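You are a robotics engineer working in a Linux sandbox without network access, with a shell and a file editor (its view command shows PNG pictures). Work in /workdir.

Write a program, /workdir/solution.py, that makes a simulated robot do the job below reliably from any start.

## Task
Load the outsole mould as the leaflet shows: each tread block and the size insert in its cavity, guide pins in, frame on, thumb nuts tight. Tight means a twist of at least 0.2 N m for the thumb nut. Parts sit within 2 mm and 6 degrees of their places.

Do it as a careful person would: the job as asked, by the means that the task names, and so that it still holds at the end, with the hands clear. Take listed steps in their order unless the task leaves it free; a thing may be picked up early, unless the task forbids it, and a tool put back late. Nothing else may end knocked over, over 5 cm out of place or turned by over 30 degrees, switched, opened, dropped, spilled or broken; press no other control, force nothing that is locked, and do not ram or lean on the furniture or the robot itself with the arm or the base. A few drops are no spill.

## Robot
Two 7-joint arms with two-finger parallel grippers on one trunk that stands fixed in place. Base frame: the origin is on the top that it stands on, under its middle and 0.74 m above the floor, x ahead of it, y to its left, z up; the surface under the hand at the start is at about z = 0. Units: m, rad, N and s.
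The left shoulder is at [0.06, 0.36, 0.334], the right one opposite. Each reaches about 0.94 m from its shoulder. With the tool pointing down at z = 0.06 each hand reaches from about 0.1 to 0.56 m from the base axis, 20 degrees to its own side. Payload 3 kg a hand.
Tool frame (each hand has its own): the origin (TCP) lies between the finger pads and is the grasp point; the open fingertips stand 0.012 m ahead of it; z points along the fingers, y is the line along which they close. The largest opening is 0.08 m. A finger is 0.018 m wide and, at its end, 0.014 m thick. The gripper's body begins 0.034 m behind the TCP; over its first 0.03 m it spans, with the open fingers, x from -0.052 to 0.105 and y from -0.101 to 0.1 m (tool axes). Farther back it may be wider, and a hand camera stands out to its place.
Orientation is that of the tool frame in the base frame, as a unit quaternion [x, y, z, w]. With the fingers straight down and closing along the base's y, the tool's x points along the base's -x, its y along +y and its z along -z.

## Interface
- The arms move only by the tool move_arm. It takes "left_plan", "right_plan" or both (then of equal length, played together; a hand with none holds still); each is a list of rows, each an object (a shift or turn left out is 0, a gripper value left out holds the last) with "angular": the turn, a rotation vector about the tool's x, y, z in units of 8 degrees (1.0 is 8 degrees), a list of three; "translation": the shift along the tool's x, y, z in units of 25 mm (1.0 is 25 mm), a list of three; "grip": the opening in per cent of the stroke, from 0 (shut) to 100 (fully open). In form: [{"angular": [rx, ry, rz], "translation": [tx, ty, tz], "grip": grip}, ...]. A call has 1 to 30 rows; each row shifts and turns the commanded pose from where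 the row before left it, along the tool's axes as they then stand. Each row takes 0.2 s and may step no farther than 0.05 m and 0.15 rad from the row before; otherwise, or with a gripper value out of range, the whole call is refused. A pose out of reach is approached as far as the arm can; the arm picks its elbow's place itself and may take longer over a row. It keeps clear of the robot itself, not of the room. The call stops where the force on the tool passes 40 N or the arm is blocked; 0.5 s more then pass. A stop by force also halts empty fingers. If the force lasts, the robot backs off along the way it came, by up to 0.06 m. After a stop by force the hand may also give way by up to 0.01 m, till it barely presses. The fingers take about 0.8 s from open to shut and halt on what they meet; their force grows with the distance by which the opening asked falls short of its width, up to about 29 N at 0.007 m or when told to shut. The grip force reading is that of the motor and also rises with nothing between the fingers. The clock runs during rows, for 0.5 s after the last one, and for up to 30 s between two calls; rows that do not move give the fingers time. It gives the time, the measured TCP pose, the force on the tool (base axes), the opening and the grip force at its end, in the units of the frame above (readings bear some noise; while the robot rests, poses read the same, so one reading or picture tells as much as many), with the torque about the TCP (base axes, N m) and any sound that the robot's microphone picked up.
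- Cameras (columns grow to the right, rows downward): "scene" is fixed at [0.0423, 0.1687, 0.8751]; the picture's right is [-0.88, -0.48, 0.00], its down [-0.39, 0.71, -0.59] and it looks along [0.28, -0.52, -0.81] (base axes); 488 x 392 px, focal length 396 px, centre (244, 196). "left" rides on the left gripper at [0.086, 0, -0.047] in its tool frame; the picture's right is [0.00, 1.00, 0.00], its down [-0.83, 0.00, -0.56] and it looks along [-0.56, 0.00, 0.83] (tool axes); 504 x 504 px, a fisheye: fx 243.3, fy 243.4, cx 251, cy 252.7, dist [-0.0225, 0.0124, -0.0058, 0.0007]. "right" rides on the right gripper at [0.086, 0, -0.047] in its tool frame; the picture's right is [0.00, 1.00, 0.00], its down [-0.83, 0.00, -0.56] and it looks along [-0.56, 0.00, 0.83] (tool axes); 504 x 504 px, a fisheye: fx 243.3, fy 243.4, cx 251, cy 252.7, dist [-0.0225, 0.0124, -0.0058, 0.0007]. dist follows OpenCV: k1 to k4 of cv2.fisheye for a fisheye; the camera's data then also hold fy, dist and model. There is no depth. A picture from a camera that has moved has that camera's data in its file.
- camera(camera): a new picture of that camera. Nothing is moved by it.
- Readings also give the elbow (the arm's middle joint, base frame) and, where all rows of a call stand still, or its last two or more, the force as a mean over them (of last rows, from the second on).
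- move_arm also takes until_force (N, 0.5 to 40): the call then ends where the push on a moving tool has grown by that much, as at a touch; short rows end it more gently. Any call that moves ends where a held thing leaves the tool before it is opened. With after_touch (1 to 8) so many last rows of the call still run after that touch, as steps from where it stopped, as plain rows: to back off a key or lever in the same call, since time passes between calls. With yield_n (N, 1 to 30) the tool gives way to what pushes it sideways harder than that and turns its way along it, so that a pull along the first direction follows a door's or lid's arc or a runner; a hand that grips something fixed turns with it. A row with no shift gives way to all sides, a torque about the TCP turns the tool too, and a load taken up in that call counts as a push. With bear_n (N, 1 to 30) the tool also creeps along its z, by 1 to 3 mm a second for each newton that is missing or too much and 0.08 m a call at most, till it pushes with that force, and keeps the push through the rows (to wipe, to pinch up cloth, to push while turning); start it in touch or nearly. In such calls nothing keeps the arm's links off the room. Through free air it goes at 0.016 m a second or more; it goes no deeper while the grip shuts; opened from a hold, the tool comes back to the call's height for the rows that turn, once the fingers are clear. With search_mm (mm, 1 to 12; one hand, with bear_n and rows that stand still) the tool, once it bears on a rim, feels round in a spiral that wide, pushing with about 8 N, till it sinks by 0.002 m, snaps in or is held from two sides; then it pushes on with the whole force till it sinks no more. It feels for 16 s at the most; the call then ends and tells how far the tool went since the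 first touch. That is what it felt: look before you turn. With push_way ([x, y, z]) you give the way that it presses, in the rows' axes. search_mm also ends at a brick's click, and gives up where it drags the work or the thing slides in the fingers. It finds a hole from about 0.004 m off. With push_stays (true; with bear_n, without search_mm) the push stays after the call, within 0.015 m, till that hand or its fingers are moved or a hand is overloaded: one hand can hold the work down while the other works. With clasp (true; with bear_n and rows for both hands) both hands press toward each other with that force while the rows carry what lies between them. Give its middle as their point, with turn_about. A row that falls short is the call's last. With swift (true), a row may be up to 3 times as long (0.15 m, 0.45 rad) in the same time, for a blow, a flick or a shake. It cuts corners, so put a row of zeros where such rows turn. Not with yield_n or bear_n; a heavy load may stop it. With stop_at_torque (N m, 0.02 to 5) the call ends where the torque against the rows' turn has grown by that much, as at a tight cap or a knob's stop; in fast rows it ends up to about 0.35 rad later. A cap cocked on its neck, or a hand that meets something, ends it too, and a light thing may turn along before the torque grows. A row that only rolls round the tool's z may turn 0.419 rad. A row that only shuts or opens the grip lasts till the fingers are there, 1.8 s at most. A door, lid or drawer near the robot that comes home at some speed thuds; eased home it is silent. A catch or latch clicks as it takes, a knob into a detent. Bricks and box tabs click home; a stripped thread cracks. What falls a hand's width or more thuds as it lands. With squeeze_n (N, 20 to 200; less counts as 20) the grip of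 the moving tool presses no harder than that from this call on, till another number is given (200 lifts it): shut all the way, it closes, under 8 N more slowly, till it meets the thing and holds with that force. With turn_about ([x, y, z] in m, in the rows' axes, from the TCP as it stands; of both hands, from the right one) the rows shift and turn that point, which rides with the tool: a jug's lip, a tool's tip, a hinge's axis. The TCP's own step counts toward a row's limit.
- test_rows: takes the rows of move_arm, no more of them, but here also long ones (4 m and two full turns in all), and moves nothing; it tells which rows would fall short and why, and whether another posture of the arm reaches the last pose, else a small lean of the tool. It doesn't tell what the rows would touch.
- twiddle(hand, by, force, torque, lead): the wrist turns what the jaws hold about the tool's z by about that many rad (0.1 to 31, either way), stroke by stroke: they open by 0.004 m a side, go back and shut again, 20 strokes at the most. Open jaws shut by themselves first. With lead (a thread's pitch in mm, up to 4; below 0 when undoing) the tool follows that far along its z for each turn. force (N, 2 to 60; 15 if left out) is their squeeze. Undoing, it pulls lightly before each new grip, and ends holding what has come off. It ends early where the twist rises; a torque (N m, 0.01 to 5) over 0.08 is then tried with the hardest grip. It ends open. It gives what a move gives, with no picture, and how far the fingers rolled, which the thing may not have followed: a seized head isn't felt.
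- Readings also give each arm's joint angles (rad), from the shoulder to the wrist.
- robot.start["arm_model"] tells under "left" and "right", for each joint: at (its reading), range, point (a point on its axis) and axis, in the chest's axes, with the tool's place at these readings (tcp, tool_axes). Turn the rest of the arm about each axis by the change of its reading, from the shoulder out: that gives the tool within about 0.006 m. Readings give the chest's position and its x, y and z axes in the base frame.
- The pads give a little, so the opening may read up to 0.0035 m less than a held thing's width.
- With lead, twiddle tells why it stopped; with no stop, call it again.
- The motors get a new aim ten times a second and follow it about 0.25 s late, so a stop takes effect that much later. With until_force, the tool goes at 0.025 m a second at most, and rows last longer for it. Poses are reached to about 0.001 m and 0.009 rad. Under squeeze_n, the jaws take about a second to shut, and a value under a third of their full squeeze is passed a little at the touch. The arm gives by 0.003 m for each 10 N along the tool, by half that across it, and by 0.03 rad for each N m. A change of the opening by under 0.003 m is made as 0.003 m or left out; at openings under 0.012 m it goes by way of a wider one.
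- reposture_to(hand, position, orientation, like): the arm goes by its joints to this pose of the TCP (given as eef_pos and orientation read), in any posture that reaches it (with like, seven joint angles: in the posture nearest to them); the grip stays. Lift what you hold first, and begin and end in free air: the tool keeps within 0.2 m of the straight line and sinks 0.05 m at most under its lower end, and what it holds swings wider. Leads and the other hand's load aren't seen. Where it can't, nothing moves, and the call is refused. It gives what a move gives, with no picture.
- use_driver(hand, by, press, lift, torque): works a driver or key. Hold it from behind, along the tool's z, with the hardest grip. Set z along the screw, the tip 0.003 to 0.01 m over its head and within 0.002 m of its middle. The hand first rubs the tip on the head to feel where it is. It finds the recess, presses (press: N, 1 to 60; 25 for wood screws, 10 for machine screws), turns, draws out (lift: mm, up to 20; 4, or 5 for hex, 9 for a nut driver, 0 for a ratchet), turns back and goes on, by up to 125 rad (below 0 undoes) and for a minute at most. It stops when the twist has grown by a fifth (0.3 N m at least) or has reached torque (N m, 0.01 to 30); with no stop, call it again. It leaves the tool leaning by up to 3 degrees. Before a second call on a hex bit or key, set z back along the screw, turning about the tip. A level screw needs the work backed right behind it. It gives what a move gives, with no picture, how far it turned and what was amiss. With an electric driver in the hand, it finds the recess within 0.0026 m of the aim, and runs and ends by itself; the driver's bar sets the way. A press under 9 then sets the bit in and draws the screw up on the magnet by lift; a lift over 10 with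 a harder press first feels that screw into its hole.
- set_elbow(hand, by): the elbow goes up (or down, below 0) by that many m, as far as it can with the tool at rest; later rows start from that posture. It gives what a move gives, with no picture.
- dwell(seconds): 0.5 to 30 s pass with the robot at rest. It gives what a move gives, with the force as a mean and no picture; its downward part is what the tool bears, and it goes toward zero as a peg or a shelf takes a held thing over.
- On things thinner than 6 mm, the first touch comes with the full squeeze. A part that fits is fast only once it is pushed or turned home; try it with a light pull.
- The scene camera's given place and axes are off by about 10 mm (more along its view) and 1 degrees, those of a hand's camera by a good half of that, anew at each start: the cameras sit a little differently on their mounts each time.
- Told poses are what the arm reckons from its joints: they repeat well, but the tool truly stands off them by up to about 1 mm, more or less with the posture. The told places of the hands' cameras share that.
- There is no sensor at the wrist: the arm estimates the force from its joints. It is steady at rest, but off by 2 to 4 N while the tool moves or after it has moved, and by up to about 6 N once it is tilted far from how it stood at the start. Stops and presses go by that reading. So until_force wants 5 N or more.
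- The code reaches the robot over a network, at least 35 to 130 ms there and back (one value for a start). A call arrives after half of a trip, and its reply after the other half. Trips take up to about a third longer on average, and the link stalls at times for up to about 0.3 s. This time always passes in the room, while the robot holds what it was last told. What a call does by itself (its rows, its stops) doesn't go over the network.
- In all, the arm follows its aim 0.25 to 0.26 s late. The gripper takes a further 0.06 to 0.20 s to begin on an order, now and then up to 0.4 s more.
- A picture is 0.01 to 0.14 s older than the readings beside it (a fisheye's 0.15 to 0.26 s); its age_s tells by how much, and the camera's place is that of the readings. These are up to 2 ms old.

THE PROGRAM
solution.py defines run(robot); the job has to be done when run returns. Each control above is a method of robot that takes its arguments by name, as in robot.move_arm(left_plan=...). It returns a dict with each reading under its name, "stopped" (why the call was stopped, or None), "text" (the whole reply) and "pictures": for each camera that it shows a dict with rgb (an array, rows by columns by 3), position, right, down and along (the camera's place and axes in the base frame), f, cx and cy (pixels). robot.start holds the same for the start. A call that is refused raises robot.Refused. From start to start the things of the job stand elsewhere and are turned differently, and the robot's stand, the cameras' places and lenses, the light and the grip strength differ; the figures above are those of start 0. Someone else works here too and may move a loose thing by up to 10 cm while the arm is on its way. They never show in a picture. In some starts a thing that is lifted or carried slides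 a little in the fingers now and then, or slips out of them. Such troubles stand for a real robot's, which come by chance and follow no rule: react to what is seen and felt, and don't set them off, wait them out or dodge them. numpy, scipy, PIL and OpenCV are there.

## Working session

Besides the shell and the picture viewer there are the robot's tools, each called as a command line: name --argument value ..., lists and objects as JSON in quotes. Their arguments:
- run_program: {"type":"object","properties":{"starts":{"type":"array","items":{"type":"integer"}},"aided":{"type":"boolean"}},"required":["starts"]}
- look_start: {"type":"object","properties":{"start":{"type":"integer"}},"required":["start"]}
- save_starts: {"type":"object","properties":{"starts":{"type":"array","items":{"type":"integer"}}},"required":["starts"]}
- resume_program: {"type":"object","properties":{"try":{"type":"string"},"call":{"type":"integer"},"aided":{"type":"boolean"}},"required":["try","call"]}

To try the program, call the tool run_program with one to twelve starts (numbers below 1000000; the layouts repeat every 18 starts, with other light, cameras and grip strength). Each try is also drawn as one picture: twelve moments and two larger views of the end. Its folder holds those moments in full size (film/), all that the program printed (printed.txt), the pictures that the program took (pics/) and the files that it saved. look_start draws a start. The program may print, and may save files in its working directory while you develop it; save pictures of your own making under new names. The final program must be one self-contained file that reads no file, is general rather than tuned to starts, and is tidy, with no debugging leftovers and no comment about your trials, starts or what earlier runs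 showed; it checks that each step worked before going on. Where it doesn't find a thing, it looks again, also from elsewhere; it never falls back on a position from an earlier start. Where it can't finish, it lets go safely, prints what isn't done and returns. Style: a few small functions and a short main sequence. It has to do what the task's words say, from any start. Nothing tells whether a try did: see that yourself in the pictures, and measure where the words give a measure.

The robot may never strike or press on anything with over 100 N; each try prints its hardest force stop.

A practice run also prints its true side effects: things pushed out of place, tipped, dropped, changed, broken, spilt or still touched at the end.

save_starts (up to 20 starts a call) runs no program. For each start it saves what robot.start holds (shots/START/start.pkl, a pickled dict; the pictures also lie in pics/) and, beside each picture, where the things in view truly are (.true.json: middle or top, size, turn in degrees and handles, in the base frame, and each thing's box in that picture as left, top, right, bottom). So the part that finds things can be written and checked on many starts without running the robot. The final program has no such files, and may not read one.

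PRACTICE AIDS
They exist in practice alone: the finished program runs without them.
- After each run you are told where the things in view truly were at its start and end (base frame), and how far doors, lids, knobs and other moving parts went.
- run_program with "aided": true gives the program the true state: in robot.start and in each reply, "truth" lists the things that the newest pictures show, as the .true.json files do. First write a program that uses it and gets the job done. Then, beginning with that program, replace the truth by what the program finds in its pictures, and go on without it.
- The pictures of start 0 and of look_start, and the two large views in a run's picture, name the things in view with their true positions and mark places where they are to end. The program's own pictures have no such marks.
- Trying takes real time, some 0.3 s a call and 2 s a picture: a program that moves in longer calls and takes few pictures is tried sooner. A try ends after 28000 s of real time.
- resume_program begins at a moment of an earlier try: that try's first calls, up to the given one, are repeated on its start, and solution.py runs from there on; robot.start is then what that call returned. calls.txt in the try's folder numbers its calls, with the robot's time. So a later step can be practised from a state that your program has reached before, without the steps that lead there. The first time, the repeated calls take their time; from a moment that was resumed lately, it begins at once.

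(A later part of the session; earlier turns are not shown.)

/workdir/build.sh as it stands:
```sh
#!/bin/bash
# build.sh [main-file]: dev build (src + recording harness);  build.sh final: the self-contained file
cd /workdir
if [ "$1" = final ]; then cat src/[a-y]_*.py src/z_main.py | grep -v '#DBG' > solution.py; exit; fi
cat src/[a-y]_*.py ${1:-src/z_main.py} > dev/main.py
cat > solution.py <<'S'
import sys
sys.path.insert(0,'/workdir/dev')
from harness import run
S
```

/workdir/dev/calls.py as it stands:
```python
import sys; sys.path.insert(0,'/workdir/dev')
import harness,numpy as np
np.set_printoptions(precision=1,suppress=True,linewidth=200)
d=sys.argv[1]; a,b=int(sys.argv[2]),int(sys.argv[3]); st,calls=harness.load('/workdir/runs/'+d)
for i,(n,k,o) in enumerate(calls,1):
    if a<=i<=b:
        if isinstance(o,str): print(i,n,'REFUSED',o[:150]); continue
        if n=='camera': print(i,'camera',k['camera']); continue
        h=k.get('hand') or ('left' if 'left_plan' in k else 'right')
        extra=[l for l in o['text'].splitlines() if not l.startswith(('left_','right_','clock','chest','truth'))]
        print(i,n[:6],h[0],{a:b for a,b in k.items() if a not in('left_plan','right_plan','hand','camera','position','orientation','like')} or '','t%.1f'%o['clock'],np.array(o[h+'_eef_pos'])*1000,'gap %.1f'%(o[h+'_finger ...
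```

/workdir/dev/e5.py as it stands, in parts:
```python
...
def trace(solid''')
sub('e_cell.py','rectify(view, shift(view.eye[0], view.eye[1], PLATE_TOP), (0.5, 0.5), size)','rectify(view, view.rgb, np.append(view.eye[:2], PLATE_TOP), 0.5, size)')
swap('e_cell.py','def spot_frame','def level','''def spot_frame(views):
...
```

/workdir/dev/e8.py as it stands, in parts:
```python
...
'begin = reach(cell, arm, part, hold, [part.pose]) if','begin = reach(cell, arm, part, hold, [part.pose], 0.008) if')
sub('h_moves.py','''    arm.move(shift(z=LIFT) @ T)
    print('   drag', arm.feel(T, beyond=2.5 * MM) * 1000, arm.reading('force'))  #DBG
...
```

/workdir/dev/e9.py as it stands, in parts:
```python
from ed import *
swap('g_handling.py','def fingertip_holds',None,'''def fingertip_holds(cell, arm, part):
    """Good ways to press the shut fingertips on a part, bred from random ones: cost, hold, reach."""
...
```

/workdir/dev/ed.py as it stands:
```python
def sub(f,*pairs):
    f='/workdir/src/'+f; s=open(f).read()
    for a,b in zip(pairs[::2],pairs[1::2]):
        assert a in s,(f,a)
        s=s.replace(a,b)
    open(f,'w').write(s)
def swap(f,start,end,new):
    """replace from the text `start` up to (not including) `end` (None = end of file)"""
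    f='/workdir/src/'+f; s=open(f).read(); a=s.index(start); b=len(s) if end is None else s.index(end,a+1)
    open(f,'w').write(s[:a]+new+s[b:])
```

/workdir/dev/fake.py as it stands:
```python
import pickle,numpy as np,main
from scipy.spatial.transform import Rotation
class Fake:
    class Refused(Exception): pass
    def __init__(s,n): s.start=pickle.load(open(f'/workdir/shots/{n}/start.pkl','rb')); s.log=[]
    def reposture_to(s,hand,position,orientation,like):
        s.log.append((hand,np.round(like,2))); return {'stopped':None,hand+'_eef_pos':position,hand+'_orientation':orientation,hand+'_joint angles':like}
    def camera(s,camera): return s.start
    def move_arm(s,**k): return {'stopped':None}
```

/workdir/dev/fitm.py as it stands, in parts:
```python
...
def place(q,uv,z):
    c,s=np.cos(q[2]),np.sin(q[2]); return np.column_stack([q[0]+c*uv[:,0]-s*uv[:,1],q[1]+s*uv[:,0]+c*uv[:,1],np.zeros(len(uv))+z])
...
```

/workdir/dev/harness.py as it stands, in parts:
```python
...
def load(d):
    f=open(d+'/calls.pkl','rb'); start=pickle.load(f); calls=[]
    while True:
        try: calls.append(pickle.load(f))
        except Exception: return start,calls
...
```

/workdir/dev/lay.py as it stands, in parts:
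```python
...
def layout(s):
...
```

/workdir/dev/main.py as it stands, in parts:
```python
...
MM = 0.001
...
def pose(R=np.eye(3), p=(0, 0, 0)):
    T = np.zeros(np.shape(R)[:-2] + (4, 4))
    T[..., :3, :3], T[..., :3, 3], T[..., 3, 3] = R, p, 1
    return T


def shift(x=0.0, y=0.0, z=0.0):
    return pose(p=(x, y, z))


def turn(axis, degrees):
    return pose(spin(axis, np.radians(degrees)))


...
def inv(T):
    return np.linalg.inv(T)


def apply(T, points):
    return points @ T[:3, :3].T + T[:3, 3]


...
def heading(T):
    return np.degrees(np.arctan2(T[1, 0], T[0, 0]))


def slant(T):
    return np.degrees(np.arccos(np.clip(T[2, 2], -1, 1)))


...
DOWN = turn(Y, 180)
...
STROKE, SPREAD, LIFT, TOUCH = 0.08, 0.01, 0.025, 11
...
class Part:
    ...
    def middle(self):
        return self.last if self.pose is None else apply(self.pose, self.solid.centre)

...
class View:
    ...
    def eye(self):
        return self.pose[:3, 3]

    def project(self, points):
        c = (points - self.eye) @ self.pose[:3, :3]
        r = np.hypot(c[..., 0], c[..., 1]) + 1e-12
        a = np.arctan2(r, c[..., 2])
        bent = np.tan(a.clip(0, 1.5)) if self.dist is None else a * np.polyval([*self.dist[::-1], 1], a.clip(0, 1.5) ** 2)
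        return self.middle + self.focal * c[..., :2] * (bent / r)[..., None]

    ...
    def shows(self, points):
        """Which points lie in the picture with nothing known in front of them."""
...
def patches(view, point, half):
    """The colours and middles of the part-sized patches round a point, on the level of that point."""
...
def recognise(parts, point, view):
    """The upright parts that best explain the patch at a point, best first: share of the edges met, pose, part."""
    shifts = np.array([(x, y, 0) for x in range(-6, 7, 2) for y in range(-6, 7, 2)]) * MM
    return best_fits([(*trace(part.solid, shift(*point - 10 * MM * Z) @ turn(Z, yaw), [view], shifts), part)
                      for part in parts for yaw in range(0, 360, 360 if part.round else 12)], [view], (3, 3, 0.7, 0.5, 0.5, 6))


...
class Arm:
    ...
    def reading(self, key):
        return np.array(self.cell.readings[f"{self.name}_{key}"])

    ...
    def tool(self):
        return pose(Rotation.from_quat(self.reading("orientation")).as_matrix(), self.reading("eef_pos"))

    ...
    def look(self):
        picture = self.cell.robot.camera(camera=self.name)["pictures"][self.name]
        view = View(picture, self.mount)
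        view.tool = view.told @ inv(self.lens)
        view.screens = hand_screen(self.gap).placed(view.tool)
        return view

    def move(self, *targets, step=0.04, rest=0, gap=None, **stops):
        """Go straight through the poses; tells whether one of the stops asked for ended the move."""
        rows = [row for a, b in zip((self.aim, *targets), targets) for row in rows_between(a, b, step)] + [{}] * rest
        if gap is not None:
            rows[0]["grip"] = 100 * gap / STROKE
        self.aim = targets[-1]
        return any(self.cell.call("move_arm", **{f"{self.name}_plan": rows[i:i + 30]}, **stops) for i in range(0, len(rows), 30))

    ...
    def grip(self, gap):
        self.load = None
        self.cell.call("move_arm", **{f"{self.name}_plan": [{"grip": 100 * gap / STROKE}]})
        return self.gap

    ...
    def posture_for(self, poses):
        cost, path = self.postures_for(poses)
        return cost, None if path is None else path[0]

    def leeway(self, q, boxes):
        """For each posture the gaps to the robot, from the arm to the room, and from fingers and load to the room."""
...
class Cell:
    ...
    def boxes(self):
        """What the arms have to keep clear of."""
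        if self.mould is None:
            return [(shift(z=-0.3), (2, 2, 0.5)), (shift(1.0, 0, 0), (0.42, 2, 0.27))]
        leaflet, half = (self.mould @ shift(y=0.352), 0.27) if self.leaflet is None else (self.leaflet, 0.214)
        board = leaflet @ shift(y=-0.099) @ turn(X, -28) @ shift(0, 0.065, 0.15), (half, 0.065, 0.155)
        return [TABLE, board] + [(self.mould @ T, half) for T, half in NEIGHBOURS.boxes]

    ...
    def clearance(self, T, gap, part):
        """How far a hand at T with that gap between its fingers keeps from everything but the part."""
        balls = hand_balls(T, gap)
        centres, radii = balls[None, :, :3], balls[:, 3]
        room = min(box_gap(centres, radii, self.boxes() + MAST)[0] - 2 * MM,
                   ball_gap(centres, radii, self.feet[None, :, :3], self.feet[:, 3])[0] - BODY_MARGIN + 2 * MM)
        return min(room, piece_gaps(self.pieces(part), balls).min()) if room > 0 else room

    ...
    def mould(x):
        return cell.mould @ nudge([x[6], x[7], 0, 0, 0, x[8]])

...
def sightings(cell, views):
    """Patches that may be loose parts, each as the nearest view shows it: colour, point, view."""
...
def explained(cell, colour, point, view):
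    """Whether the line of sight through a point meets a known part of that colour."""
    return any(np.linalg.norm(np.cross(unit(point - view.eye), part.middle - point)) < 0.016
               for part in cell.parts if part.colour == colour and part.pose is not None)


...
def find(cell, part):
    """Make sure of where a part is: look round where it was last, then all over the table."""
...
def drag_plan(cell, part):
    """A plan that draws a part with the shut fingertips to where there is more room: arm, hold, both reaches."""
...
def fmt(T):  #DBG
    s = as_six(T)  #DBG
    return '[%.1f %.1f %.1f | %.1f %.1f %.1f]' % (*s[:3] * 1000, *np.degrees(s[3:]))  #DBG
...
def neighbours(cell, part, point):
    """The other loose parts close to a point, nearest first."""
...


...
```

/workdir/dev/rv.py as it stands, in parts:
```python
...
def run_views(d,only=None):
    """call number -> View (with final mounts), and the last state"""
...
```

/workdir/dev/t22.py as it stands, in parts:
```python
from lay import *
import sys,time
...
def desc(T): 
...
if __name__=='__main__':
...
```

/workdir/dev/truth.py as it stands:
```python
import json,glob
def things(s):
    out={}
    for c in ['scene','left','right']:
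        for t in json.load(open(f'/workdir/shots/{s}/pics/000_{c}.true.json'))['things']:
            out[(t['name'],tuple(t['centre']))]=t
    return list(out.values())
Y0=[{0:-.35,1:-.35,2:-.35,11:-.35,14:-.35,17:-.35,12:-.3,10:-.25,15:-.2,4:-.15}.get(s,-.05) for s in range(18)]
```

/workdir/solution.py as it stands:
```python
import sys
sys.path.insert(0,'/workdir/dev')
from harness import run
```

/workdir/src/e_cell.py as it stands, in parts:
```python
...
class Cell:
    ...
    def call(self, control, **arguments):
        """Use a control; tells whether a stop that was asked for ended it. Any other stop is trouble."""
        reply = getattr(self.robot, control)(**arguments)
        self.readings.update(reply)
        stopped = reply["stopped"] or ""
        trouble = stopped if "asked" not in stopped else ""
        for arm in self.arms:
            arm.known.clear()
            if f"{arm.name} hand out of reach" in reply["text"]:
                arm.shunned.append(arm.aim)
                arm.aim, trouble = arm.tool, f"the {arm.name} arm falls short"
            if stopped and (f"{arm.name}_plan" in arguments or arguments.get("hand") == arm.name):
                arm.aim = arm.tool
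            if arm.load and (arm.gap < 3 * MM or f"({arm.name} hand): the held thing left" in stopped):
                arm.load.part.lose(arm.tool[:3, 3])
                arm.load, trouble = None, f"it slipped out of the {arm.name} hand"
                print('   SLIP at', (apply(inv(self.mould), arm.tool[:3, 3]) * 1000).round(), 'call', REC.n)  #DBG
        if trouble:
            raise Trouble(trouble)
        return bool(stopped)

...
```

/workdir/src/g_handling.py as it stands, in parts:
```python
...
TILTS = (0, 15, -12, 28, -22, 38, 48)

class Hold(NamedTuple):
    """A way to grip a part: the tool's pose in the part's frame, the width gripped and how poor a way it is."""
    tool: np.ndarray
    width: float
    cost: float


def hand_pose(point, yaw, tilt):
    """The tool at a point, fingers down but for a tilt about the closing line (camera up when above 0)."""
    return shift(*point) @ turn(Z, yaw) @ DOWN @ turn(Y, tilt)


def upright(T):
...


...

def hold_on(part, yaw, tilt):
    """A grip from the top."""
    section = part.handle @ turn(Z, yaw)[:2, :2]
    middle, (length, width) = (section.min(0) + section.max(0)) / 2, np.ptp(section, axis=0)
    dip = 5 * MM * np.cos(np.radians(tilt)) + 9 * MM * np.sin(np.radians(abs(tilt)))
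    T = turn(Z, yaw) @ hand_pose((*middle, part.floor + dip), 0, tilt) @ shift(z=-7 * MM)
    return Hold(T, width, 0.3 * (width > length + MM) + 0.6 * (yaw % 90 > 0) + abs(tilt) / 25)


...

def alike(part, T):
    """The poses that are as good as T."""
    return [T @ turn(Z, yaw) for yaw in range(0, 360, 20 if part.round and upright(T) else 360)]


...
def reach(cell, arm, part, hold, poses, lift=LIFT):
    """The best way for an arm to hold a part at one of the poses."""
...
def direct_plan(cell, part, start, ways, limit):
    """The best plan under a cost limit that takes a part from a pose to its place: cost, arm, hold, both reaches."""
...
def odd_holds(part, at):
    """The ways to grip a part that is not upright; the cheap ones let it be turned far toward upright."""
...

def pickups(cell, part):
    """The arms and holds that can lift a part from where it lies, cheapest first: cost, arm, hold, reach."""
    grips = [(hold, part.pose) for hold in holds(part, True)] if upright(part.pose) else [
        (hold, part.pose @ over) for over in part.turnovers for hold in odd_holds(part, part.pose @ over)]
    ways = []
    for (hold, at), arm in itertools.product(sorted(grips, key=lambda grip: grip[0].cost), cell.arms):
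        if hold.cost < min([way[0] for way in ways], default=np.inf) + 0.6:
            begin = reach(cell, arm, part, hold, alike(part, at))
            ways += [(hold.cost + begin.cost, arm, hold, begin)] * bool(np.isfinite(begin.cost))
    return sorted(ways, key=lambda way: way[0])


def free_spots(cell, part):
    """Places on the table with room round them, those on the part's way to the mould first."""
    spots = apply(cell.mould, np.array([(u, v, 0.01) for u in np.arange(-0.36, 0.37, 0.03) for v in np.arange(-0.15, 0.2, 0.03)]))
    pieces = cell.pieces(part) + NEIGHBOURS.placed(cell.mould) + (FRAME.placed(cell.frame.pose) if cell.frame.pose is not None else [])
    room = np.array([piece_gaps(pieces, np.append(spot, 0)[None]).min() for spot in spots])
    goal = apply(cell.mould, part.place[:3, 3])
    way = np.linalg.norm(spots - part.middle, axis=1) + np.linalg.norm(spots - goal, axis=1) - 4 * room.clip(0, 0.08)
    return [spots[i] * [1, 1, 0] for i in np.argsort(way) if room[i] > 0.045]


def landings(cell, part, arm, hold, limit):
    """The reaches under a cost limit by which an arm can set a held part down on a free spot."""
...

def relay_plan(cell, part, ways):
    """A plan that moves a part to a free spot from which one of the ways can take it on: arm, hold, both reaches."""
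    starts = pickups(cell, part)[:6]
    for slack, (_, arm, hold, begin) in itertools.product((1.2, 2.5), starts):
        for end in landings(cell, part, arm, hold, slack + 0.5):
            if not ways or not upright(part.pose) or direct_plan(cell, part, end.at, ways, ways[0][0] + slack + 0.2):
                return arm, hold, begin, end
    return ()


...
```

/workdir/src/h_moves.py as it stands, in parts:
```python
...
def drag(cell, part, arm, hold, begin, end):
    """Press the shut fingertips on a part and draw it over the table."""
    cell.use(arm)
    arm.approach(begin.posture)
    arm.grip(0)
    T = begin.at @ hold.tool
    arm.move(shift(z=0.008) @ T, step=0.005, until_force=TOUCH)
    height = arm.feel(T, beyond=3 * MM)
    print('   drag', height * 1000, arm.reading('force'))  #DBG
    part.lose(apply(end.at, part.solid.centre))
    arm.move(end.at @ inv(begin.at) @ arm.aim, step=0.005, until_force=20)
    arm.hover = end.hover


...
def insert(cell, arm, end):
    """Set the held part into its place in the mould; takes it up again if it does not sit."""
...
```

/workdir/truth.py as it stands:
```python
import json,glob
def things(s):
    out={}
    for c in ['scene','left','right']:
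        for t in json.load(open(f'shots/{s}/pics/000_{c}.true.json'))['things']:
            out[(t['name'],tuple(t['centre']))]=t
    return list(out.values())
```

```bash
cd /workdir && python - <<'E'
import sys; sys.path.insert(0,'dev')
from ed import *
sub('h_moves.py','''    arm.move(end.at @ inv(begin.at) @ arm.aim, step=0.005, until_force=20)
''','''    arm.move(shift(z=-4 * MM) @ arm.aim, step=0.002)
    print('   pressed', arm.reading('force'), fmt(inv(arm.aim) @ arm.tool))  #DBG
    arm.move(end.at @ inv(begin.at) @ arm.aim, step=0.005)
    print('   dragged', arm.reading('force'), fmt(inv(arm.aim) @ arm.tool), (end.at - begin.at)[:2, 3] * 1000)  #DBG
''')
sub('e_cell.py','''trouble = stopped if "asked" not in stopped else ""''','''trouble = "" if "asked" in stopped or "until_force" in arguments and "force" in stopped else stopped''')
E
cat > dev/m_drag.py <<'E'
def carry_on(cell):
    part=next(p for p in cell.parts if not p.done)
    for i in range(3):
        try:
            find(cell,part)
            print('at',(part.middle*1000).round(1), heading(part.pose))
            plan=drag_plan(cell,part)
            if not plan: print('no plan'); continue
            print('tool', fmt(inv(part.pose)@plan[2].at@plan[1].tool), slant(plan[2].at@plan[1].tool@DOWN))
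            drag(cell,part,*plan); plan[0].look()
        except Trouble as t: print(t)
    find(cell,part); print('at',(part.middle*1000).round(1), heading(part.pose))
E
./build.sh dev/m_drag.py; echo "020_start6 66" > dev/resume.txt
```

```text
(no output)
```

resume_program --try "020_start6" --call 66 --aided true

```text
start 6: the program ran to its end; ended at 151 s after 1 calls; force stops 1, the hardest at 40 N; side effects: mould size is still touched; picture: runs/021_start6/film.png
truly, at the start (base frame, m): orange tread block middle [0.14, -0.155, 0.01], turned -48.0 degrees; black tread block middle [0.3, -0.269, 0.01], turned 18.0 degrees; grey tread block middle [0.384, -0.359, 0.01], turned -33.0 degrees; grey tread block middle [0.133, -0.252, 0.01], turned -176.0 degrees; black tread block middle [0.206, 0.199, 0.01], turned 140.0 degrees; black tread block middle [0.328, 0.194, 0.01], turned -94.0 degrees; orange tread block middle [0.086, -0.008, 0.01], turned -16.0 degrees; grey tread block middle [0.2, -0.272, 0.01], turned 46.0 degrees; black tread block middle [0.202, 0.279, 0.01], turned -76.0 degrees; black tread block middle [0.62, 0.214, 0.01], turned 42.0 degrees; orange tread block middle [0.031, -0.24, 0.01], turned -41.0 degrees; brass size insert middle [0.131, 0.056, 0.008], turned 114.0 degrees; blue mould frame middle [0.418, -0.05, 0.016], turned -90.0 degrees; guide pin middle [0.468, 0.242, 0.027], turned 90.0 degrees; guide pin middle [0.468, -0.342, 0.027], turned 90.0 degrees; thumb nut middle [0.238, 0.194, 0.009], turned 173.0 degrees
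truly, at the end (base frame, m): orange tread block middle [0.14, -0.155, 0.01], turned -48.0 degrees; black tread block middle [0.3, -0.269, 0.01], turned 18.0 degrees; grey tread block middle [0.384, -0.359, 0.01], turned -33.0 degrees; black tread block middle [0.206, 0.199, 0.01], turned 140.0 degrees; black tread block middle [0.328, 0.194, 0.01], turned -94.0 degrees; orange tread block middle [0.086, -0.008, 0.01], turned -16.0 degrees; black tread block middle [0.202, 0.279, 0.01], turned -76.0 degrees; black tread block middle [0.62, 0.214, 0.01], turned 42.0 degrees; brass size insert middle [0.242, -0.02, 0.022], turned -90.0 degrees; blue mould frame middle [0.418, -0.05, 0.016], turned -90.0 degrees; guide pin middle [0.468, 0.242, 0.027], turned 90.0 degrees; guide pin middle [0.468, -0.342, 0.027], turned 90.0 degrees; thumb nut middle [0.238, 0.194, 0.009], turned 173.0 degrees; thumb nut middle [0.336, -0.148, 0.011], turned -27.0 degrees; left heel part middle [0.417, 0.486, 0.049], turned -177.0 degrees; left forepart middle [0.252, 0.48, 0.031], turned -177.0 degrees
no plan
at [  31.  -240.7   10. ] -40.687603191573324
 real 48 s, in calls 12 s
```

```bash
cd /workdir && echo "020_start15 255" > dev/resume.txt
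```

```text
(no output)
```

resume_program --try "020_start15" --call 255 --aided true

```text
start 15: the program ran to its end; ended at 623 s after 31 calls; force stops 0; side effects: none; picture: runs/022_start15/film.png
truly, at the start (base frame, m): orange tread block middle [0.482, -0.555, 0.01], turned -98.0 degrees; black tread block middle [0.133, -0.533, 0.01], turned 2.0 degrees; grey tread block middle [0.129, -0.46, 0.01], turned 18.0 degrees; grey tread block middle [0.288, -0.474, 0.01], turned -158.0 degrees; black tread block middle [0.154, -0.235, 0.01], turned 137.0 degrees; black tread block middle [0.303, 0.031, 0.01], turned 23.0 degrees; orange tread block middle [0.063, 0.129, 0.01], turned -10.0 degrees; grey tread block middle [0.388, -0.542, 0.01], turned 16.0 degrees; black tread block middle [0.182, 0.085, 0.01], turned -96.0 degrees; black tread block middle [0.404, -0.002, 0.01], turned -166.0 degrees; orange tread block middle [0.335, -0.408, 0.01], turned 1.0 degrees; brass size insert middle [0.056, -0.141, 0.008], turned 45.0 degrees; blue mould frame middle [0.412, -0.202, 0.016], turned -90.0 degrees; guide pin middle [0.468, 0.092, 0.027], turned 90.0 degrees; guide pin middle [0.468, -0.492, 0.027], turned 90.0 degrees; thumb nut middle [0.275, 0.098, 0.009], turned 141.0 degrees
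truly, at the end (base frame, m): orange tread block middle [0.482, -0.555, 0.01], turned -98.0 degrees; black tread block middle [0.133, -0.533, 0.01], turned 2.0 degrees; grey tread block middle [0.13, -0.456, 0.01], turned 12.0 degrees; grey tread block middle [0.224, -0.248, 0.024], turned -90.0 degrees; black tread block middle [0.268, -0.249, 0.024], turned -90.0 degrees; black tread block middle [0.225, -0.21, 0.024], turned -90.0 degrees; orange tread block middle [0.264, -0.21, 0.024], turned -90.0 degrees; grey tread block middle [0.229, -0.129, 0.024], turned -90.0 degrees; black tread block middle [0.26, -0.13, 0.024], turned -90.0 degrees; black tread block middle [0.227, -0.092, 0.024], turned -90.0 degrees; orange tread block middle [0.261, -0.092, 0.024], turned -90.0 degrees; brass size insert middle [0.242, -0.17, 0.022], turned -90.0 degrees; blue mould frame middle [0.412, -0.202, 0.016], turned -90.0 degrees; guide pin middle [0.468, 0.092, 0.027], turned 90.0 degrees; guide pin middle [0.468, -0.492, 0.027], turned 90.0 degrees; thumb nut middle [0.275, 0.098, 0.009], turned 141.0 degrees
   noticed far front block 0.85 [ 257. -115.   10.]
at [ 129.8 -457.1   10. ] 12.829646107220476
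 real 200 s, in calls 106 s
```

```bash
cd /workdir && cat runs/022_start15/log.txt | cut -c1-200
```

```text
at [ 128.9 -460.4   10. ] 17.422390542325704
tool [8.1 -25.2 26.5 | -36.8 -121.5 -5.7] 53.158507335485325
   drag -0.7365736277508521 [ 2.4 -0.8  4.9]
   pressed [ 0.5  0.3 19.6] [4.4 -1.2 -3.7 | -0.2 0.5 -0.4]
   dragged [-0.1 -1.8 -3. ] [0.9 -0.1 -0.6 | -0.0 0.1 -0.0] [51.96 30.  ]
   noticed far front block 0.79 [ 258. -114.   10.]
at [ 130.9 -458.    10. ] 9.099095834263515
tool [10.2 -24.9 25.8 | -26.6 -125.2 -5.4] 52.108248551667145
   drag -0.6840004683249523 [ 1.9 -1.6  6.9]
   pressed [ 0.5 -0.5 24.9] [4.2 -1.2 -3.8 | -0.2 0.5 -0.2]
   dragged [ 0.6 -1.9 -2.2] [-0.0 -0.6 0.0 | 0.0 0.1 0.3] [51.96 30.  ]
   noticed far front block 0.83 [ 256. -116.   10.]
at [ 129.3 -456.2   10. ] 14.997911120089443
tool [9.5 -24.6 26.0 | -30.3 -124.8 -6.1] 51.633818782492945
   drag -0.6780771419367636 [-0.3  0.1  8. ]
   pressed [-1.5 -0.4 20.3] [4.0 -0.6 -4.2 | -0.1 0.1 -0.6]
   dragged [ 0.6 -0.7 -1.6] [-0.5 -1.0 -0.6 | 0.1 -0.2 -0.1] [57.96 15.53]
   noticed far front block 0.85 [ 257. -115.   10.]
at [ 129.8 -457.1   10. ] 12.829646107220476
```

```bash
cd /workdir && cat dev/lay.py | head -50; python - <<'E'
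import sys; sys.path.insert(0,'dev')
from truth import *
for t in things(11):
    if 'nut' in t['name']: print(t)
E
python dev/calls.py 020_start11 36 60 60 | cut -c1-110; cat dev/pic.py | head -30
```

```text
from sv import *
import fake,truth
SZ={(39,35,'o'):'far heel block',(41,34,'b'):'far breast block',(41,31,'b'):'near heel block',(39,35,'g'):'near breast block',(41,42,'o'):'far waist block',(41,47,'b'):'far ball block',(43,48,'b'):'near waist block',(37,50,'g'):'near ball block',(34,47,'g'):'far front block',(37,42,'b'):'near front block',(28,64,'o'):'toe block',(22,34,'b'):'size insert'}
def name_of(t): return SZ.get((round(t['size'][0]*1000),round(t['size'][1]*1000),t['name'][0]))
def layout(s):
    tr=truths(s) if s in STARTS else truth.things(s)
    cell=Cell(fake.Fake(s)); cell.mould=shift(.245,truth.Y0[s])@turn(Z,-90); cell.leaflet=cell.mould@shift({0:.027,2:-.021,5:.013}.get(s,0),.353)
    P={p.name:p for p in cell.parts}; nuts=iter(cell.nuts)
    for t in tr:
        p=P.get(name_of(t)) or (next(nuts) if t['name']=='thumb nut' else cell.frame if 'frame' in t['name'] else None)
        if p: p.pose=shift(*t['centre'])@turn(Z,t['yaw'])@turn(X,t['tilt'])@shift(*-p.solid.centre)
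    for pin,st in zip(cell.pins,PIN_STANDS): pin.pose=cell.mould@shift(*np.multiply(st,MM))
    return cell
{'name': 'thumb nut', 'centre': [0.227, -0.245, 0.027], 'size': [0.027, 0.027, 0.018], 'yaw': 42.0, 'tilt': 89, 'foot_top_z': [0.01, 0.044], 'box': [418, 109, 441, 135]}
{'name': 'thumb nut', 'centre': [0.191, -0.526, 0.009], 'size': [0.027, 0.027, 0.018], 'yaw': -157.0, 'tilt': 180, 'foot_top_z': [0.0, 0.018], 'box': [230, 58, 251, 78]}
36 repost l  t70.7 [ 236.9 -240.7  109.2] gap 79.9 F [-0.2 -2.  -1. ] T [0.21, -0.02, 0.09] 
37 camera left
38 repost l  t78.3 [ 225.6 -235.4  109.1] gap 79.9 F [ 1.3 -1.6 -0.6] T [0.12, 0.04, 0.18] 
39 camera left
40 repost l  t81.0 [ 340.9 -294.8  275.7] gap 79.9 F [-0.1 -1.3 -2.8] T [-0.34, 0.03, 0.26] 
41 repost l  t84.1 [ 406.3 -157.3  325.1] gap 79.9 F [-1.1 -1.1 -0.1] T [0.08, -0.13, 0.18] 
42 reposture_to REFUSED it found no way there; nothing moved
43 reposture_to REFUSED it found no way there; nothing moved
44 repost l  t85.6 [ 367.1 -195.3  332.5] gap 79.9 F [-1.  -1.4 -1.3] T [0.17, -0.08, 0.1] 
45 reposture_to REFUSED it found no way there; nothing moved
46 repost l  t86.9 [ 367.1 -195.3  402.2] gap 79.9 F [-0.5 -2.  -2.3] T [0.23, -0.28, 0.21] 
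47 reposture_to REFUSED it found no way there; nothing moved
48 repost l  t91.9 [ 471.1 -107.1  176.9] gap 79.9 F [-1.7 -2.7 -1.6] T [0.37, -0.19, -0.07] 
49 camera left
50 repost l  t96.0 [ 241.  -123.5  176.5] gap 79.9 F [ 0.5 -3.  -0.3] T [0.41, 0.14, 0.02] 
51 camera left
52 repost l  t99.4 [ 493.3 -175.3  303.2] gap 79.9 F [-1.8 -1.7  0.8] T [0.04, -0.27, 0.04] 
53 repost l  t101.3 [ 235.5 -350.9  151. ] gap 79.9 F [ 1.4 -2.6 -2.7] T [0.38, 0.46, -0.1] 
54 camera left
55 repost l  t104.7 [ 430.2 -318.1  176.4] gap 79.9 F [ 1.4 -2.  -0.8] T [0.22, 0.35, 0.1] 
56 camera left
57 repost l  t108.8 [491.9  75.6 555.2] gap 79.9 F [ 0.3 -2.8  0.1] T [0.2, -0.05, 0.15] 
58 repost l  t111.0 [354.  566.5 359.6] gap 79.9 F [ 0.1 -1.7  0.5] T [0.35, -0.06, 0.16] 
59 repost r  t112.7 [ 216.3 -657.8  178.3] gap 79.9 F [ 0.1 -1.2 -0.2] T [0.12, -0.18, 0.12] 
60 camera right
import sys; sys.path.insert(0,'/workdir/dev')
import harness,numpy as np,cv2,os
from cam import *
d=sys.argv[1]; st,calls=harness.load('/workdir/runs/'+d); ims=[]
for a in sys.argv[2:]:
    a=a.split(':'); im=list(calls[int(a[0])-1][2]['pictures'].values())[0]['rgb']
    if len(a)>1:
        x,y,s=map(int,a[1].split(',')); im=cv2.resize(im[max(y-s//2,0):y+s//2,max(x-s//2,0):x+s//2],(504,504),interpolation=cv2.INTER_CUBIC)
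    ims.append((255*(im/255.)**0.8).astype(np.uint8))
if os.path.exists('/workdir/v/a.png'): os.remove('/workdir/v/a.png')
save('a',tile([ims[i:i+3] for i in range(0,len(ims),3)]))
```

```bash
cd /workdir && cat dev/rv.py; cat dev/sv.py | head -30; python dev/calls.py 020_start11 20 36 0 | cut -c1-70
```

```text
from ba import *
import harness
def run_views(d,only=None):
    """call number -> View (with final mounts), and the last state"""
    d='/workdir/runs/'+d; st,calls=harness.load(d); states=pickle.load(open(d+'/states.pkl','rb')); s=states[min(states)]
    r=harness.Replay.__new__(harness.Replay); r.start,r.calls,r.n,r.upto,r.truth,r.clock=st,calls,0,10**9,None,0
    cell=Cell(r); harness.restore(cell,s); views={}
    for i,(n,k,o) in enumerate(calls,1):
        if isinstance(o,str): continue
        if n=='camera' and k['camera']!='scene':
            if only is not None and i not in only: continue
            arm=cell.arms[k['camera']=='right']; r.n=i-1; views[i]=arm.look(); views[i].arm=arm; views[i].truth=o.get('truth')
        else: cell.readings.update(o)
    return cell,views,states
from ba import *
import harness
def survey_data(s):
    d=pickle.load(open(f'/workdir/runs/009_start{s}/survey.pkl','rb'))
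    vs=[revive(v) for v in d['views'] if v is not None]
    for v in vs: v.screens=hand_screen(.08).placed(v.tool)
    return vs,d['mould']
def truths(s):
    import truth
    out={(t['name'],tuple(t['centre'])):t for t in truth.things(s)}
    import glob,json
    for f in glob.glob(f'/workdir/runs/009_start{s}/pics/*.true.json'):
        for t in json.load(open(f))['things']: out[(t['name'],tuple(t['centre']))]=t
    st,calls=harness.load(f'/workdir/runs/009_start{s}')
    for c in calls:
        if isinstance(c[2],dict):
            for t in c[2].get('truth',[]) or []:
                if isinstance(t,dict): out[(t['name'],tuple(t['centre']))]=t
    return list(out.values())
STARTS=[0,1,2,4,5,6,8,11,12,14,16,17]
20 repost l  t35.6 [ 471.4 -106.9  206.9] gap 79.9 F [-1.5 -1.8 -2. ] 
21 camera left
22 repost l  t39.0 [ 240.8 -123.5  206.8] gap 79.9 F [ 1.4 -2.9 -1. ] 
23 camera left
24 repost l  t41.9 [509.3 237.8 343.7] gap 79.9 F [ 0.  -1.8 -2.1] T [
25 repost l  t43.9 [354.3 566.4 359.9] gap 79.9 F [ 0.5 -2.1 -1.7] T [
26 repost r  t45.8 [ 245.  -351.3  182.5] gap 79.9 F [-0.4 -0.6  0.4] 
27 camera right
28 repost r  t48.2 [ 432.  -317.6  208.3] gap 79.9 F [-0.7 -0.4  0.6] 
29 camera right
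30 repost r  t51.1 [ 240.8 -634.4  208.3] gap 79.9 F [-0.5  0.1  1.1] 
31 camera right
32 repost r  t53.8 [ 504.  -716.6  208.2] gap 79.9 F [ 0.  -1.3  0.7] 
33 camera right
34 repost r  t66.5 [ 355.2 -566.6  360. ] gap 79.9 F [ 0.5 -0.2  0.5] 
35 repost l  t68.7 [546.6 200.9 399.1] gap 79.9 F [ 0.5 -2.  -2. ] T [
36 repost l  t70.7 [ 236.9 -240.7  109.2] gap 79.9 F [-0.2 -2.  -1. ] 
```

```bash
cd /workdir && ./build.sh && cd dev && OMP_NUM_THREADS=1 python - <<'E'
from rv import *
cell,views,states=run_views('020_start11',range(20,34))
P=np.array([.191,-.526,.009])
for i,v in views.items():
    print(i,v.project(P).round(),v.shows(P[None]),[(c,((p-P)*1000).round()) for c,p in patches(v,np.append(v.eye[:2],.01),.85*v.eye[2]) if np.linalg.norm(p-P)<.04])
for c,p,v in sightings(cell,list(views.values())):
    if c=='brass': print(c,(p*1000).round())
E
```

```text
21 [238. 456.] [False] []
23 [ 51. 327.] [ True] []
27 [107. 250.] [ True] [('brass', array([-0.,  2.,  1.]))]
29 [205.  15.] [ True] [('brass', array([1., 3., 1.]))]
31 [313. 166.] [ True] [('brass', array([0., 1., 1.])), ('grey', array([-20., -34.,   1.])), ('grey', array([31., 15.,  1.]))]
33 [ 44. 127.] [ True] []
brass [ 191. -525.   10.]
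brass [564. -60.  10.]
brass [ 231. -236.   10.]
brass [ 231. -258.   10.]
```

```bash
cd /workdir && python dev/calls.py 020_start11 60 82 0 | cut -c1-70; python - <<'E'
import sys; sys.path.insert(0,'dev')
import harness,numpy as np
np.set_printoptions(precision=2,suppress=True,linewidth=200)
st,calls=harness.load('runs/020_start11')
for i in range(38,49):
    n,k,o=calls[i-1]
    if n!='camera': print(i,np.array(k['position']),np.array(k['like']), o if isinstance(o,str) else np.array(o['left_joint angles']))
E
```

```text
60 camera right
61 repost r  t117.2 [ 537.3 -708.1  178.5] gap 79.9 F [-1.1  0.2 -1.3]
62 camera right
63 repost r  t120.7 [ 451.6 -394.5  605. ] gap 79.9 F [-0.3 -0.6  0.2]
64 repost r  t123.3 [462.9 -65.8 131.9] gap 79.9 F [ 0.1 -1.1  0.7] T 
65 camera right
66 repost r  t126.4 [481.5 -13.1 131.7] gap 79.9 F [-0.2  0.2  0.7] T 
67 camera right
68 repost r  t129.7 [501.1  36.8 179.7] gap 79.9 F [-0.4 -0.3  0.2] T 
69 repost r  t132.3 [512.6 -93.  131.9] gap 79.9 F [-1.2  0.  -0.3] T 
70 camera right
71 repost r  t140.8 [216.6 -62.2 131.6] gap 79.9 F [-0.3  0.5  0.2] T 
72 camera right
73 repost r  t145.5 [ 182.2 -105.8  138. ] gap 79.9 F [-0.7  0.   0.2]
74 camera right
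75 repost r  t149.5 [161.9 -53.4 132.5] gap 79.9 F [-0.2 -1.  -1. ] T 
76 camera right
77 repost r  t160.2 [ 395.8 -312.3  132. ] gap 79.9 F [-0.7 -0.3  0.2]
78 camera right
79 repost r  t163.4 [ 362.1 -341.9  137.6] gap 79.9 F [-1.  -1.1 -0.5]
80 camera right
81 repost r  t165.7 [ 362.6 -360.7  137.7] gap 79.9 F [-0.3  0.1 -0.5]
82 camera right
38 [ 0.23 -0.24  0.11] [ 1.15  0.48  0.13  2.11 -0.1   0.35 -3.18] [ 1.11  0.48  0.17  2.12 -0.14  0.34 -3.15]
40 [ 0.34 -0.29  0.28] [ 0.31  0.58  0.9   1.86  0.08  0.48 -2.34] [ 0.29  0.59  0.92  1.86  0.04  0.48 -2.31]
41 [ 0.41 -0.16  0.33] [ 0.04  0.89  1.51  1.69 -1.25  1.74 -0.64] [ 0.04  0.89  1.51  1.69 -1.26  1.75 -0.64]
42 [ 0.23 -0.25  0.11] [ 0.36  1.31  1.32  1.6  -1.15  1.47  0.82] it found no way there; nothing moved
43 [ 0.23 -0.25  0.11] [ 0.36  1.31  1.32  1.6  -1.15  1.47  0.82] it found no way there; nothing moved
44 [ 0.37 -0.19  0.33] [ 0.16  0.86  1.44  1.58 -1.08  1.69 -0.29] [ 0.16  0.86  1.45  1.57 -1.08  1.7  -0.29]
45 [ 0.23 -0.25  0.11] [ 0.36  1.31  1.32  1.6  -1.15  1.47  0.82] it found no way there; nothing moved
46 [ 0.37 -0.2   0.4 ] [ 0.2   0.85  1.53  1.43 -1.09  1.85 -0.34] [ 0.2   0.79  1.46  1.44 -1.02  1.79 -0.37]
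47 [ 0.23 -0.25  0.11] [ 0.36  1.31  1.32  1.6  -1.15  1.47  0.82] it found no way there; nothing moved
48 [ 0.47 -0.11  0.18] [ 0.81  0.48  0.13  1.8  -0.43  1.04 -0.92] [ 0.79  0.48  0.14  1.8  -0.43  1.05 -0.91]
```

```bash
cd /workdir/dev && OMP_NUM_THREADS=1 python - <<'E'
from rv import *
cell,views,states=run_views('020_start11',range(20,34))
P=np.array([.191,-.526,.009])
for p in cell.parts: print(p.name, None if p.pose is None else (p.middle*1000).round())
v=views[31]
print(explained(cell,'brass',P,v))
arm=cell.arms[1]
for yaw in range(0,360,20):
  out=[]
  for tilt in (0,12):
    T = turn(Z, yaw) @ turn(Y, tilt) @ DOWN
    sight = apply(turn(Y, -36), Z)
    T[:3, 3] = P - T[:3, :3] @ (arm.lens[:3, 3] + .16 * sight)
    cost, q = arm.posture_for([T]); out.append((round(float(cost),1), None if q is None else arm.leeway(q,cell.boxes())[0].round(3)))
  print(yaw,(T[:3,3]*1000).round(),out)
print(recognise(cell.kin('brass'),P+[0,0,.001],v)[:3])
E
```

```text
size insert [564. -58.   8.]
far heel block [ 288. -586.   10.]
far breast block [ 73. -83.  10.]
near heel block [290. -42.  10.]
near breast block [ 219. -652.   10.]
far waist block [  87. -225.   10.]
far ball block [210. -60.  10.]
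near waist block [ 206. -142.   10.]
near ball block [ 170. -563.   10.]
far front block [  31. -575.   10.]
near front block [ 391. -678.   10.]
toe block [ 401. -566.   10.]
heel guide pin [467. -58.  26.]
toe guide pin [ 467. -642.   26.]
frame [ 417. -349.   16.]
far thumb nut [ 227. -244.   24.]
near thumb nut [ 498. -452.   39.]
False
0 [ 200. -527.   92.] [(inf, None), (inf, None)]
20 [ 200. -523.   92.] [(inf, None), (inf, None)]
40 [ 199. -521.   92.] [(inf, None), (inf, None)]
60 [ 196. -518.   92.] [(inf, None), (inf, None)]
80 [ 193. -517.   92.] [(inf, None), (inf, None)]
100 [ 190. -517.   92.] [(inf, None), (inf, None)]
120 [ 187. -518.   92.] [(inf, None), (inf, None)]
140 [ 184. -520.   92.] [(inf, None), (inf, None)]
160 [ 183. -522.   92.] [(inf, None), (inf, None)]
180 [ 182. -525.   92.] [(inf, None), (inf, None)]
200 [ 182. -529.   92.] [(inf, None), (inf, None)]
220 [ 183. -531.   92.] [(inf, None), (inf, None)]
240 [ 186. -534.   92.] [(inf, None), (inf, None)]
260 [ 189. -535.   92.] [(inf, None), (inf, None)]
280 [ 192. -535.   92.] [(inf, None), (inf, None)]
300 [ 195. -534.   92.] [(inf, None), (inf, None)]
320 [ 198. -532.   92.] [(inf, None), (inf, None)]
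340 [ 199. -530.   92.] [(inf, None), (inf, None)]
[(np.float64(0.5713201704992503), array([[-1.  ,  0.02, -0.  ,  0.19],
       [-0.02, -1.  , -0.  , -0.52],
       [-0.  , -0.  ,  1.  , -0.  ],
       [ 0.  ,  0.  ,  0.  ,  1.  ]]), <main.Part object at 0x7f511f8b7cb0>), (np.float64(0.5285150880626266), array([[-0.99,  0.16,  0.  ,  0.19],
       [-0.16, -0.99, -0.  , -0.52],
       [ 0.  , -0.  ,  1.  , -0.  ],
       [ 0.  ,  0.  ,  0.  ,  1.  ]]), <main.Part object at 0x7f511f8b7cb0>), (np.float64(0.528427656609266), array([[ 1.  , -0.  ,  0.  ,  0.19],
       [ 0.  ,  1.  , -0.  , -0.53],
       [-0.  ,  0.  ,  1.  , -0.  ],
       [ 0.  ,  0.  ,  0.  ,  1.  ]]), <main.Part object at 0x7f511691da50>)]
```

```bash
cd /workdir && for d in runs/019_* runs/020_*; do echo $d grips $(grep -c "   grip" $d/log.txt) slips $(grep -c "SLIP\|held thing left" $d/log.txt) moved $(grep -c "not where\|not between" $d/log.txt); done; grep -A8 "SLIP" runs/020_*/log.txt | cut -c1-170 | head -60
```

```text
runs/019_start0 grips 21 slips 0 moved 9
runs/019_start1 grips 18 slips 0 moved 9
runs/019_start11 grips 27 slips 3 moved 10
runs/019_start12 grips 24 slips 2 moved 11
runs/019_start2 grips 16 slips 0 moved 2
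runs/019_start5 grips 26 slips 5 moved 5
runs/019_start6 grips 20 slips 0 moved 8
runs/019_start8 grips 20 slips 0 moved 8
runs/020_start11 grips 2 slips 0 moved 5
runs/020_start15 grips 11 slips 0 moved 0
runs/020_start3 grips 3 slips 0 moved 2
runs/020_start4 grips 2 slips 0 moved 0
runs/020_start6 grips 1 slips 0 moved 0
runs/020_start8 grips 17 slips 0 moved 0
```

```bash
cd /workdir && python - <<'E'
import sys; sys.path.insert(0,'dev')
from ed import *
swap('g_handling.py','class Hold(NamedTuple)','def hand_pose','''class Hold(NamedTuple):
    """A way to grip a part: the tool's pose in the part's frame, the width gripped and how poor a way it is.

    Where shutting the fingers draws the part over, `outcome` is the hold that this ends in."""
    tool: np.ndarray
    width: float
    cost: float
    outcome: tuple = None


''')
swap('g_handling.py','def hold_on','def alike','''def hold_on(part, yaw, tilt, aside=0.0):
    """A grip from the top, with the pads that far aside of the handle's middle."""
    section = part.handle @ turn(Z, yaw)[:2, :2]
    middle, (length, width) = (section.min(0) + section.max(0)) / 2, np.ptp(section, axis=0)
    dip = 5 * MM * np.cos(np.radians(tilt)) + 9 * MM * np.sin(np.radians(abs(tilt)))
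    T = turn(Z, yaw) @ hand_pose((*middle + (aside, 0), part.floor + dip), 0, tilt) @ shift(z=-7 * MM)
    return Hold(T, width, 0.3 * (width > length + MM) + 0.6 * (yaw % 90 > 0) + abs(tilt) / 25 + abs(aside) / 0.01)


def holds(part, yaw_step=90, tilts=TILTS, asides=(0,)):
    """The ways to grip a part from its top, best first; only square ones serve to put it in its place."""
    ways = itertools.product(range(0, 360, 360 if part.round else yaw_step), tilts, asides)
    return sorted((hold_on(part, *way) for way in ways), key=lambda hold: hold.cost)


def cramped_holds(part):
    """Grips for a tight corner: steeply tilted, or begun off centre with the fingers wide open."""
    return [Hold(hold.tool @ shift(y=by), hold.width + 2 * abs(by), hold.cost + abs(by) / 0.02, hold)
            for hold in holds(part, 10, range(-28, 62, 8), (0, -5 * MM, 5 * MM))
            for by in np.linspace(-0.5, 0.5, 5) * (STROKE - SPREAD - hold.width - MM)]


''')
swap('g_handling.py','def pickups','def free_spots','''def pickups(cell, part, grips):
    """The arms and grips (hold, part's pose) that can lift a part, cheapest first: cost, arm, hold, reach."""
    ways = []
    for (hold, at), arm in itertools.product(sorted(grips, key=lambda grip: grip[0].cost), cell.arms):
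        if hold.cost < min([way[0] for way in ways], default=np.inf) + 0.6:
            begin = reach(cell, arm, part, hold, alike(part, at))
            ways += [(hold.cost + begin.cost, arm, hold, begin)] * bool(np.isfinite(begin.cost))
    return sorted(ways, key=lambda way: way[0])


def any_pickups(cell, part, cramped):
    """The best ways to lift a part from where it lies, however it then sits in the fingers."""
    if upright(part.pose):
        return pickups(cell, part, [(hold, part.pose) for hold in (cramped_holds(part) if cramped else holds(part, 15))])
    return pickups(cell, part, [(hold, part.pose @ over) for over in part.turnovers for hold in odd_holds(part, part.pose @ over)])


''')
swap('g_handling.py','def relay_plan',None,'''def relay_plan(cell, part, ways, cramped):
    """A plan that moves a part to a free spot from which one of the ways can take it on: arm, hold, both reaches."""
    starts = any_pickups(cell, part, cramped)[:6]
    for slack, (_, arm, hold, begin) in itertools.product((1.2, 2.5), starts):
        for end in landings(cell, part, arm, hold.outcome or hold, slack + 0.5):
            if not ways or cramped or not upright(part.pose) or direct_plan(cell, part, end.at, ways, ways[0][0] + slack + 0.2):
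                return arm, hold, begin, end
    return ()
''')
E
cat > dev/t46.py <<'E'
from lay import *
from t22 import desc
import time
for s,n,uv in [(3,'far heel block',0),(4,'far heel block',0),(6,'far heel block',0),(6,'near heel block',0),(15,'far front block',0),(15,'near front block',0),(11,'size insert',(-.261,.399))]:
    cell=layout(s)
    for p in cell.fillings:
        if p.name==n: break
        p.pose=cell.mould@p.place; p.done=True
    if uv: p.pose=cell.mould@shift(*uv)@turn(Z,20)
    t0=time.time(); a=any_pickups(cell,p,False); r=any_pickups(cell,p,True)
    print(s,n,(p.middle[:2]*1000).round(),len(a),len(r),round(time.time()-t0), [o.name for o in neighbours(cell,p,p.middle)])
    for c,arm,h,b in r[:3]: print('    ',round(c,1),arm.name,desc(b.at@h.tool),'w %.0f of %.0f'%(h.width*1e3,h.outcome.width*1e3),'room %.1f'%(cell.clearance(b.at@h.tool,h.width+SPREAD,p)*1e3),round(b.cost,1))
E
./build.sh; cd dev; OMP_NUM_THREADS=1 python t46.py
```

```text
3 far heel block [ 622. -305.] 0 8 4 ['near ball block']
     4.4 right lean to -126 by 43, side 0 w 16 of 16 room 3.7 1.5
     4.4 right lean to -105 by 19, side 0 w 69 of 17 room 5.6 0.9
     4.9 right lean to -116 by 28, side 0 w 69 of 17 room 1.6 1.1
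4 far heel block [ 147. -493.] 0 0 4 ['near front block']
6 far heel block [  31. -240.] 0 0 4 []
6 near heel block [620. 214.] 0 26 6 []
     4.0 left lean to 101 by 19, side 0 w 69 of 17 room 5.1 1.0
     4.0 left lean to 112 by 19, side 0 w 69 of 17 room 4.9 1.0
     4.1 left lean to 112 by 28, side 0 w 69 of 17 room 9.6 0.8
15 far front block [ 129. -460.] 0 0 6 ['near front block']
15 near front block [ 133. -533.] 0 7 6 []
     4.6 right lean to -78 by 19, side 0 w 69 of 17 room 7.7 1.6
     4.9 right lean to -68 by 19, side 0 w 69 of 17 room 5.0 1.9
     4.9 right lean to -68 by 19, side 0 w 43 of 17 room 1.2 2.6
11 size insert [642. -89.] 0 3 2 []
     5.0 right lean to 130 by 51, side 0 w 39 of 39 room 2.0 1.5
     5.2 right lean to 130 by 51, side 0 w 54 of 39 room 2.3 1.4
     5.8 right lean to 140 by 51, side 0 w 69 of 40 room 2.0 1.6
```

```bash
cd /workdir/dev && cat t22.py | head -12; cat > t47.py <<'E'
from lay import *
from t22 import desc
import time
for s,n in [(4,'far heel block'),(6,'far heel block'),(15,'far front block')]:
    cell=layout(s)
    for p in cell.fillings:
        if p.name==n: break
        p.pose=cell.mould@p.place; p.done=True
    for o in neighbours(cell,p,p.middle): o.pose=None
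    print(s,n,(p.middle[:2]*1000).round())
    for lean in (0,10,20,30):
        t0=time.time(); found=[]; stage=[0,0]
        for yaw,tilt,aside,sg in itertools.product(range(0,360,10),range(-28,70,8),(0,-.006,.006),(1,-1) if lean else (1,)):
          h=hold_on(p,yaw,tilt,aside)
          for by in (-.026,-.013,0,.013,.026):
            c=shift(z=.015)@turn(Z,yaw)
            T=p.pose@shift(z=abs(np.sin(np.radians(lean)))*(.012+abs(by)))@c@turn(X,sg*lean)@inv(c)@h.tool@shift(y=by)
            if lean and by: continue
            w=h.width+2*abs(by)+SPREAD
            room=cell.clearance(T,w,p)
            if room<.0005: continue
            stage[0]+=1
            for arm in cell.arms:
                if np.isfinite(arm.posture_for([T])[0]):
                    stage[1]+=1
                    b=reach(cell,arm,p,Hold(inv(p.pose)@T,w-SPREAD,0),[p.pose])
                    found.append((b.cost,arm.name,yaw,tilt,aside,by,sg*lean,round(room*1e3,1),desc(T)))
        print('  lean',lean,stage,sum(np.isfinite(f[0]) for f in found),round(time.time()-t0))
        for f in sorted(found)[:4]: print('      ',round(f[0],1),*f[1:])
E
OMP_NUM_THREADS=1 python t47.py
```

```text
from lay import *
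import sys,time
CASES=[(1,'size insert'),(3,'far heel block'),(4,'far heel block'),(5,'far breast block'),(6,'far heel block'),(6,'near heel block'),(7,'size insert'),(10,'far heel block'),(12,'toe block'),(14,'near waist block'),(15,'far ball block'),(15,'far front block'),(15,'near front block')]
def desc(T): 
    z=-T[:3,2]; return 'lean to %d by %d, side %d'%(np.degrees(np.arctan2(z[1],z[0])),slant(T@DOWN),np.degrees(np.arcsin(T[2,1])))
if __name__=='__main__':
  for s,n in CASES[int(sys.argv[1])::2]:
    cell=layout(s)
    for p in cell.fillings:
        if p.name==n: break
        p.pose=cell.mould@p.place
    t0=time.time(); W=pickups(cell,p)
4 far heel block [ 147. -493.]
  lean 0 [34, 0] 0 3
  lean 10 [12, 0] 0 3
  lean 20 [30, 0] 0 2
  lean 30 [39, 9] 0 3
       inf right 60 -4 -0.006 0 30 1.3 lean to -4 by 30, side 29
       inf right 60 -4 0 0 30 3.5 lean to -4 by 30, side 29
       inf right 60 -4 0.006 0 30 3.5 lean to -4 by 30, side 29
       inf right 70 -12 0 0 30 1.3 lean to -10 by 32, side 29
6 far heel block [  31. -240.]
  lean 0 [26, 1] 1 3
       2.3 right 120 52 0.006 -0.026 0 1.0 lean to 78 by 51, side 0
  lean 10 [15, 1] 1 3
       1.6 right 120 52 0.006 0 10 2.5 lean to 71 by 52, side 10
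  lean 20 [8, 2] 1 3
       2.2 right 310 -28 -0.006 0 20 3.2 lean to 121 by 33, side 20
       inf right 300 -28 -0.006 0 20 2.5 lean to 111 by 33, side 19
  lean 30 [4, 2] 1 2
       2.7 right 310 -28 -0.006 0 -30 2.2 lean to 45 by 40, side -29
       inf right 300 -28 -0.006 0 30 2.2 lean to 122 by 40, side 29
15 far front block [ 129. -460.]
  lean 0 [46, 1] 0 3
       inf right 310 60 0.006 0.026 0 1.2 lean to -32 by 59, side 0
  lean 10 [22, 1] 0 2
       inf right 310 60 0.006 0 -10 1.5 lean to -26 by 60, side -10
  lean 20 [20, 7] 4 1
       1.2 right 300 52 0.006 0 -20 3.5 lean to -27 by 54, side -19
       1.8 right 120 -28 -0.006 0 -20 4.3 lean to -74 by 33, side -20
       1.9 right 90 -28 -0.006 0 20 2.8 lean to -39 by 33, side 20
       2.5 right 130 -28 -0.006 0 -20 0.9 lean to -64 by 33, side -20
  lean 30 [15, 12] 8 2
       1.8 right 110 -28 -0.006 0 30 2.2 lean to -8 by 40, side 29
       1.9 right 100 -28 -0.006 0 30 2.2 lean to -18 by 40, side 29
       2.1 right 90 -28 -0.006 0 30 2.2 lean to -28 by 40, side 29
       2.1 right 110 -28 0 0 30 2.2 lean to -8 by 40, side 29
```

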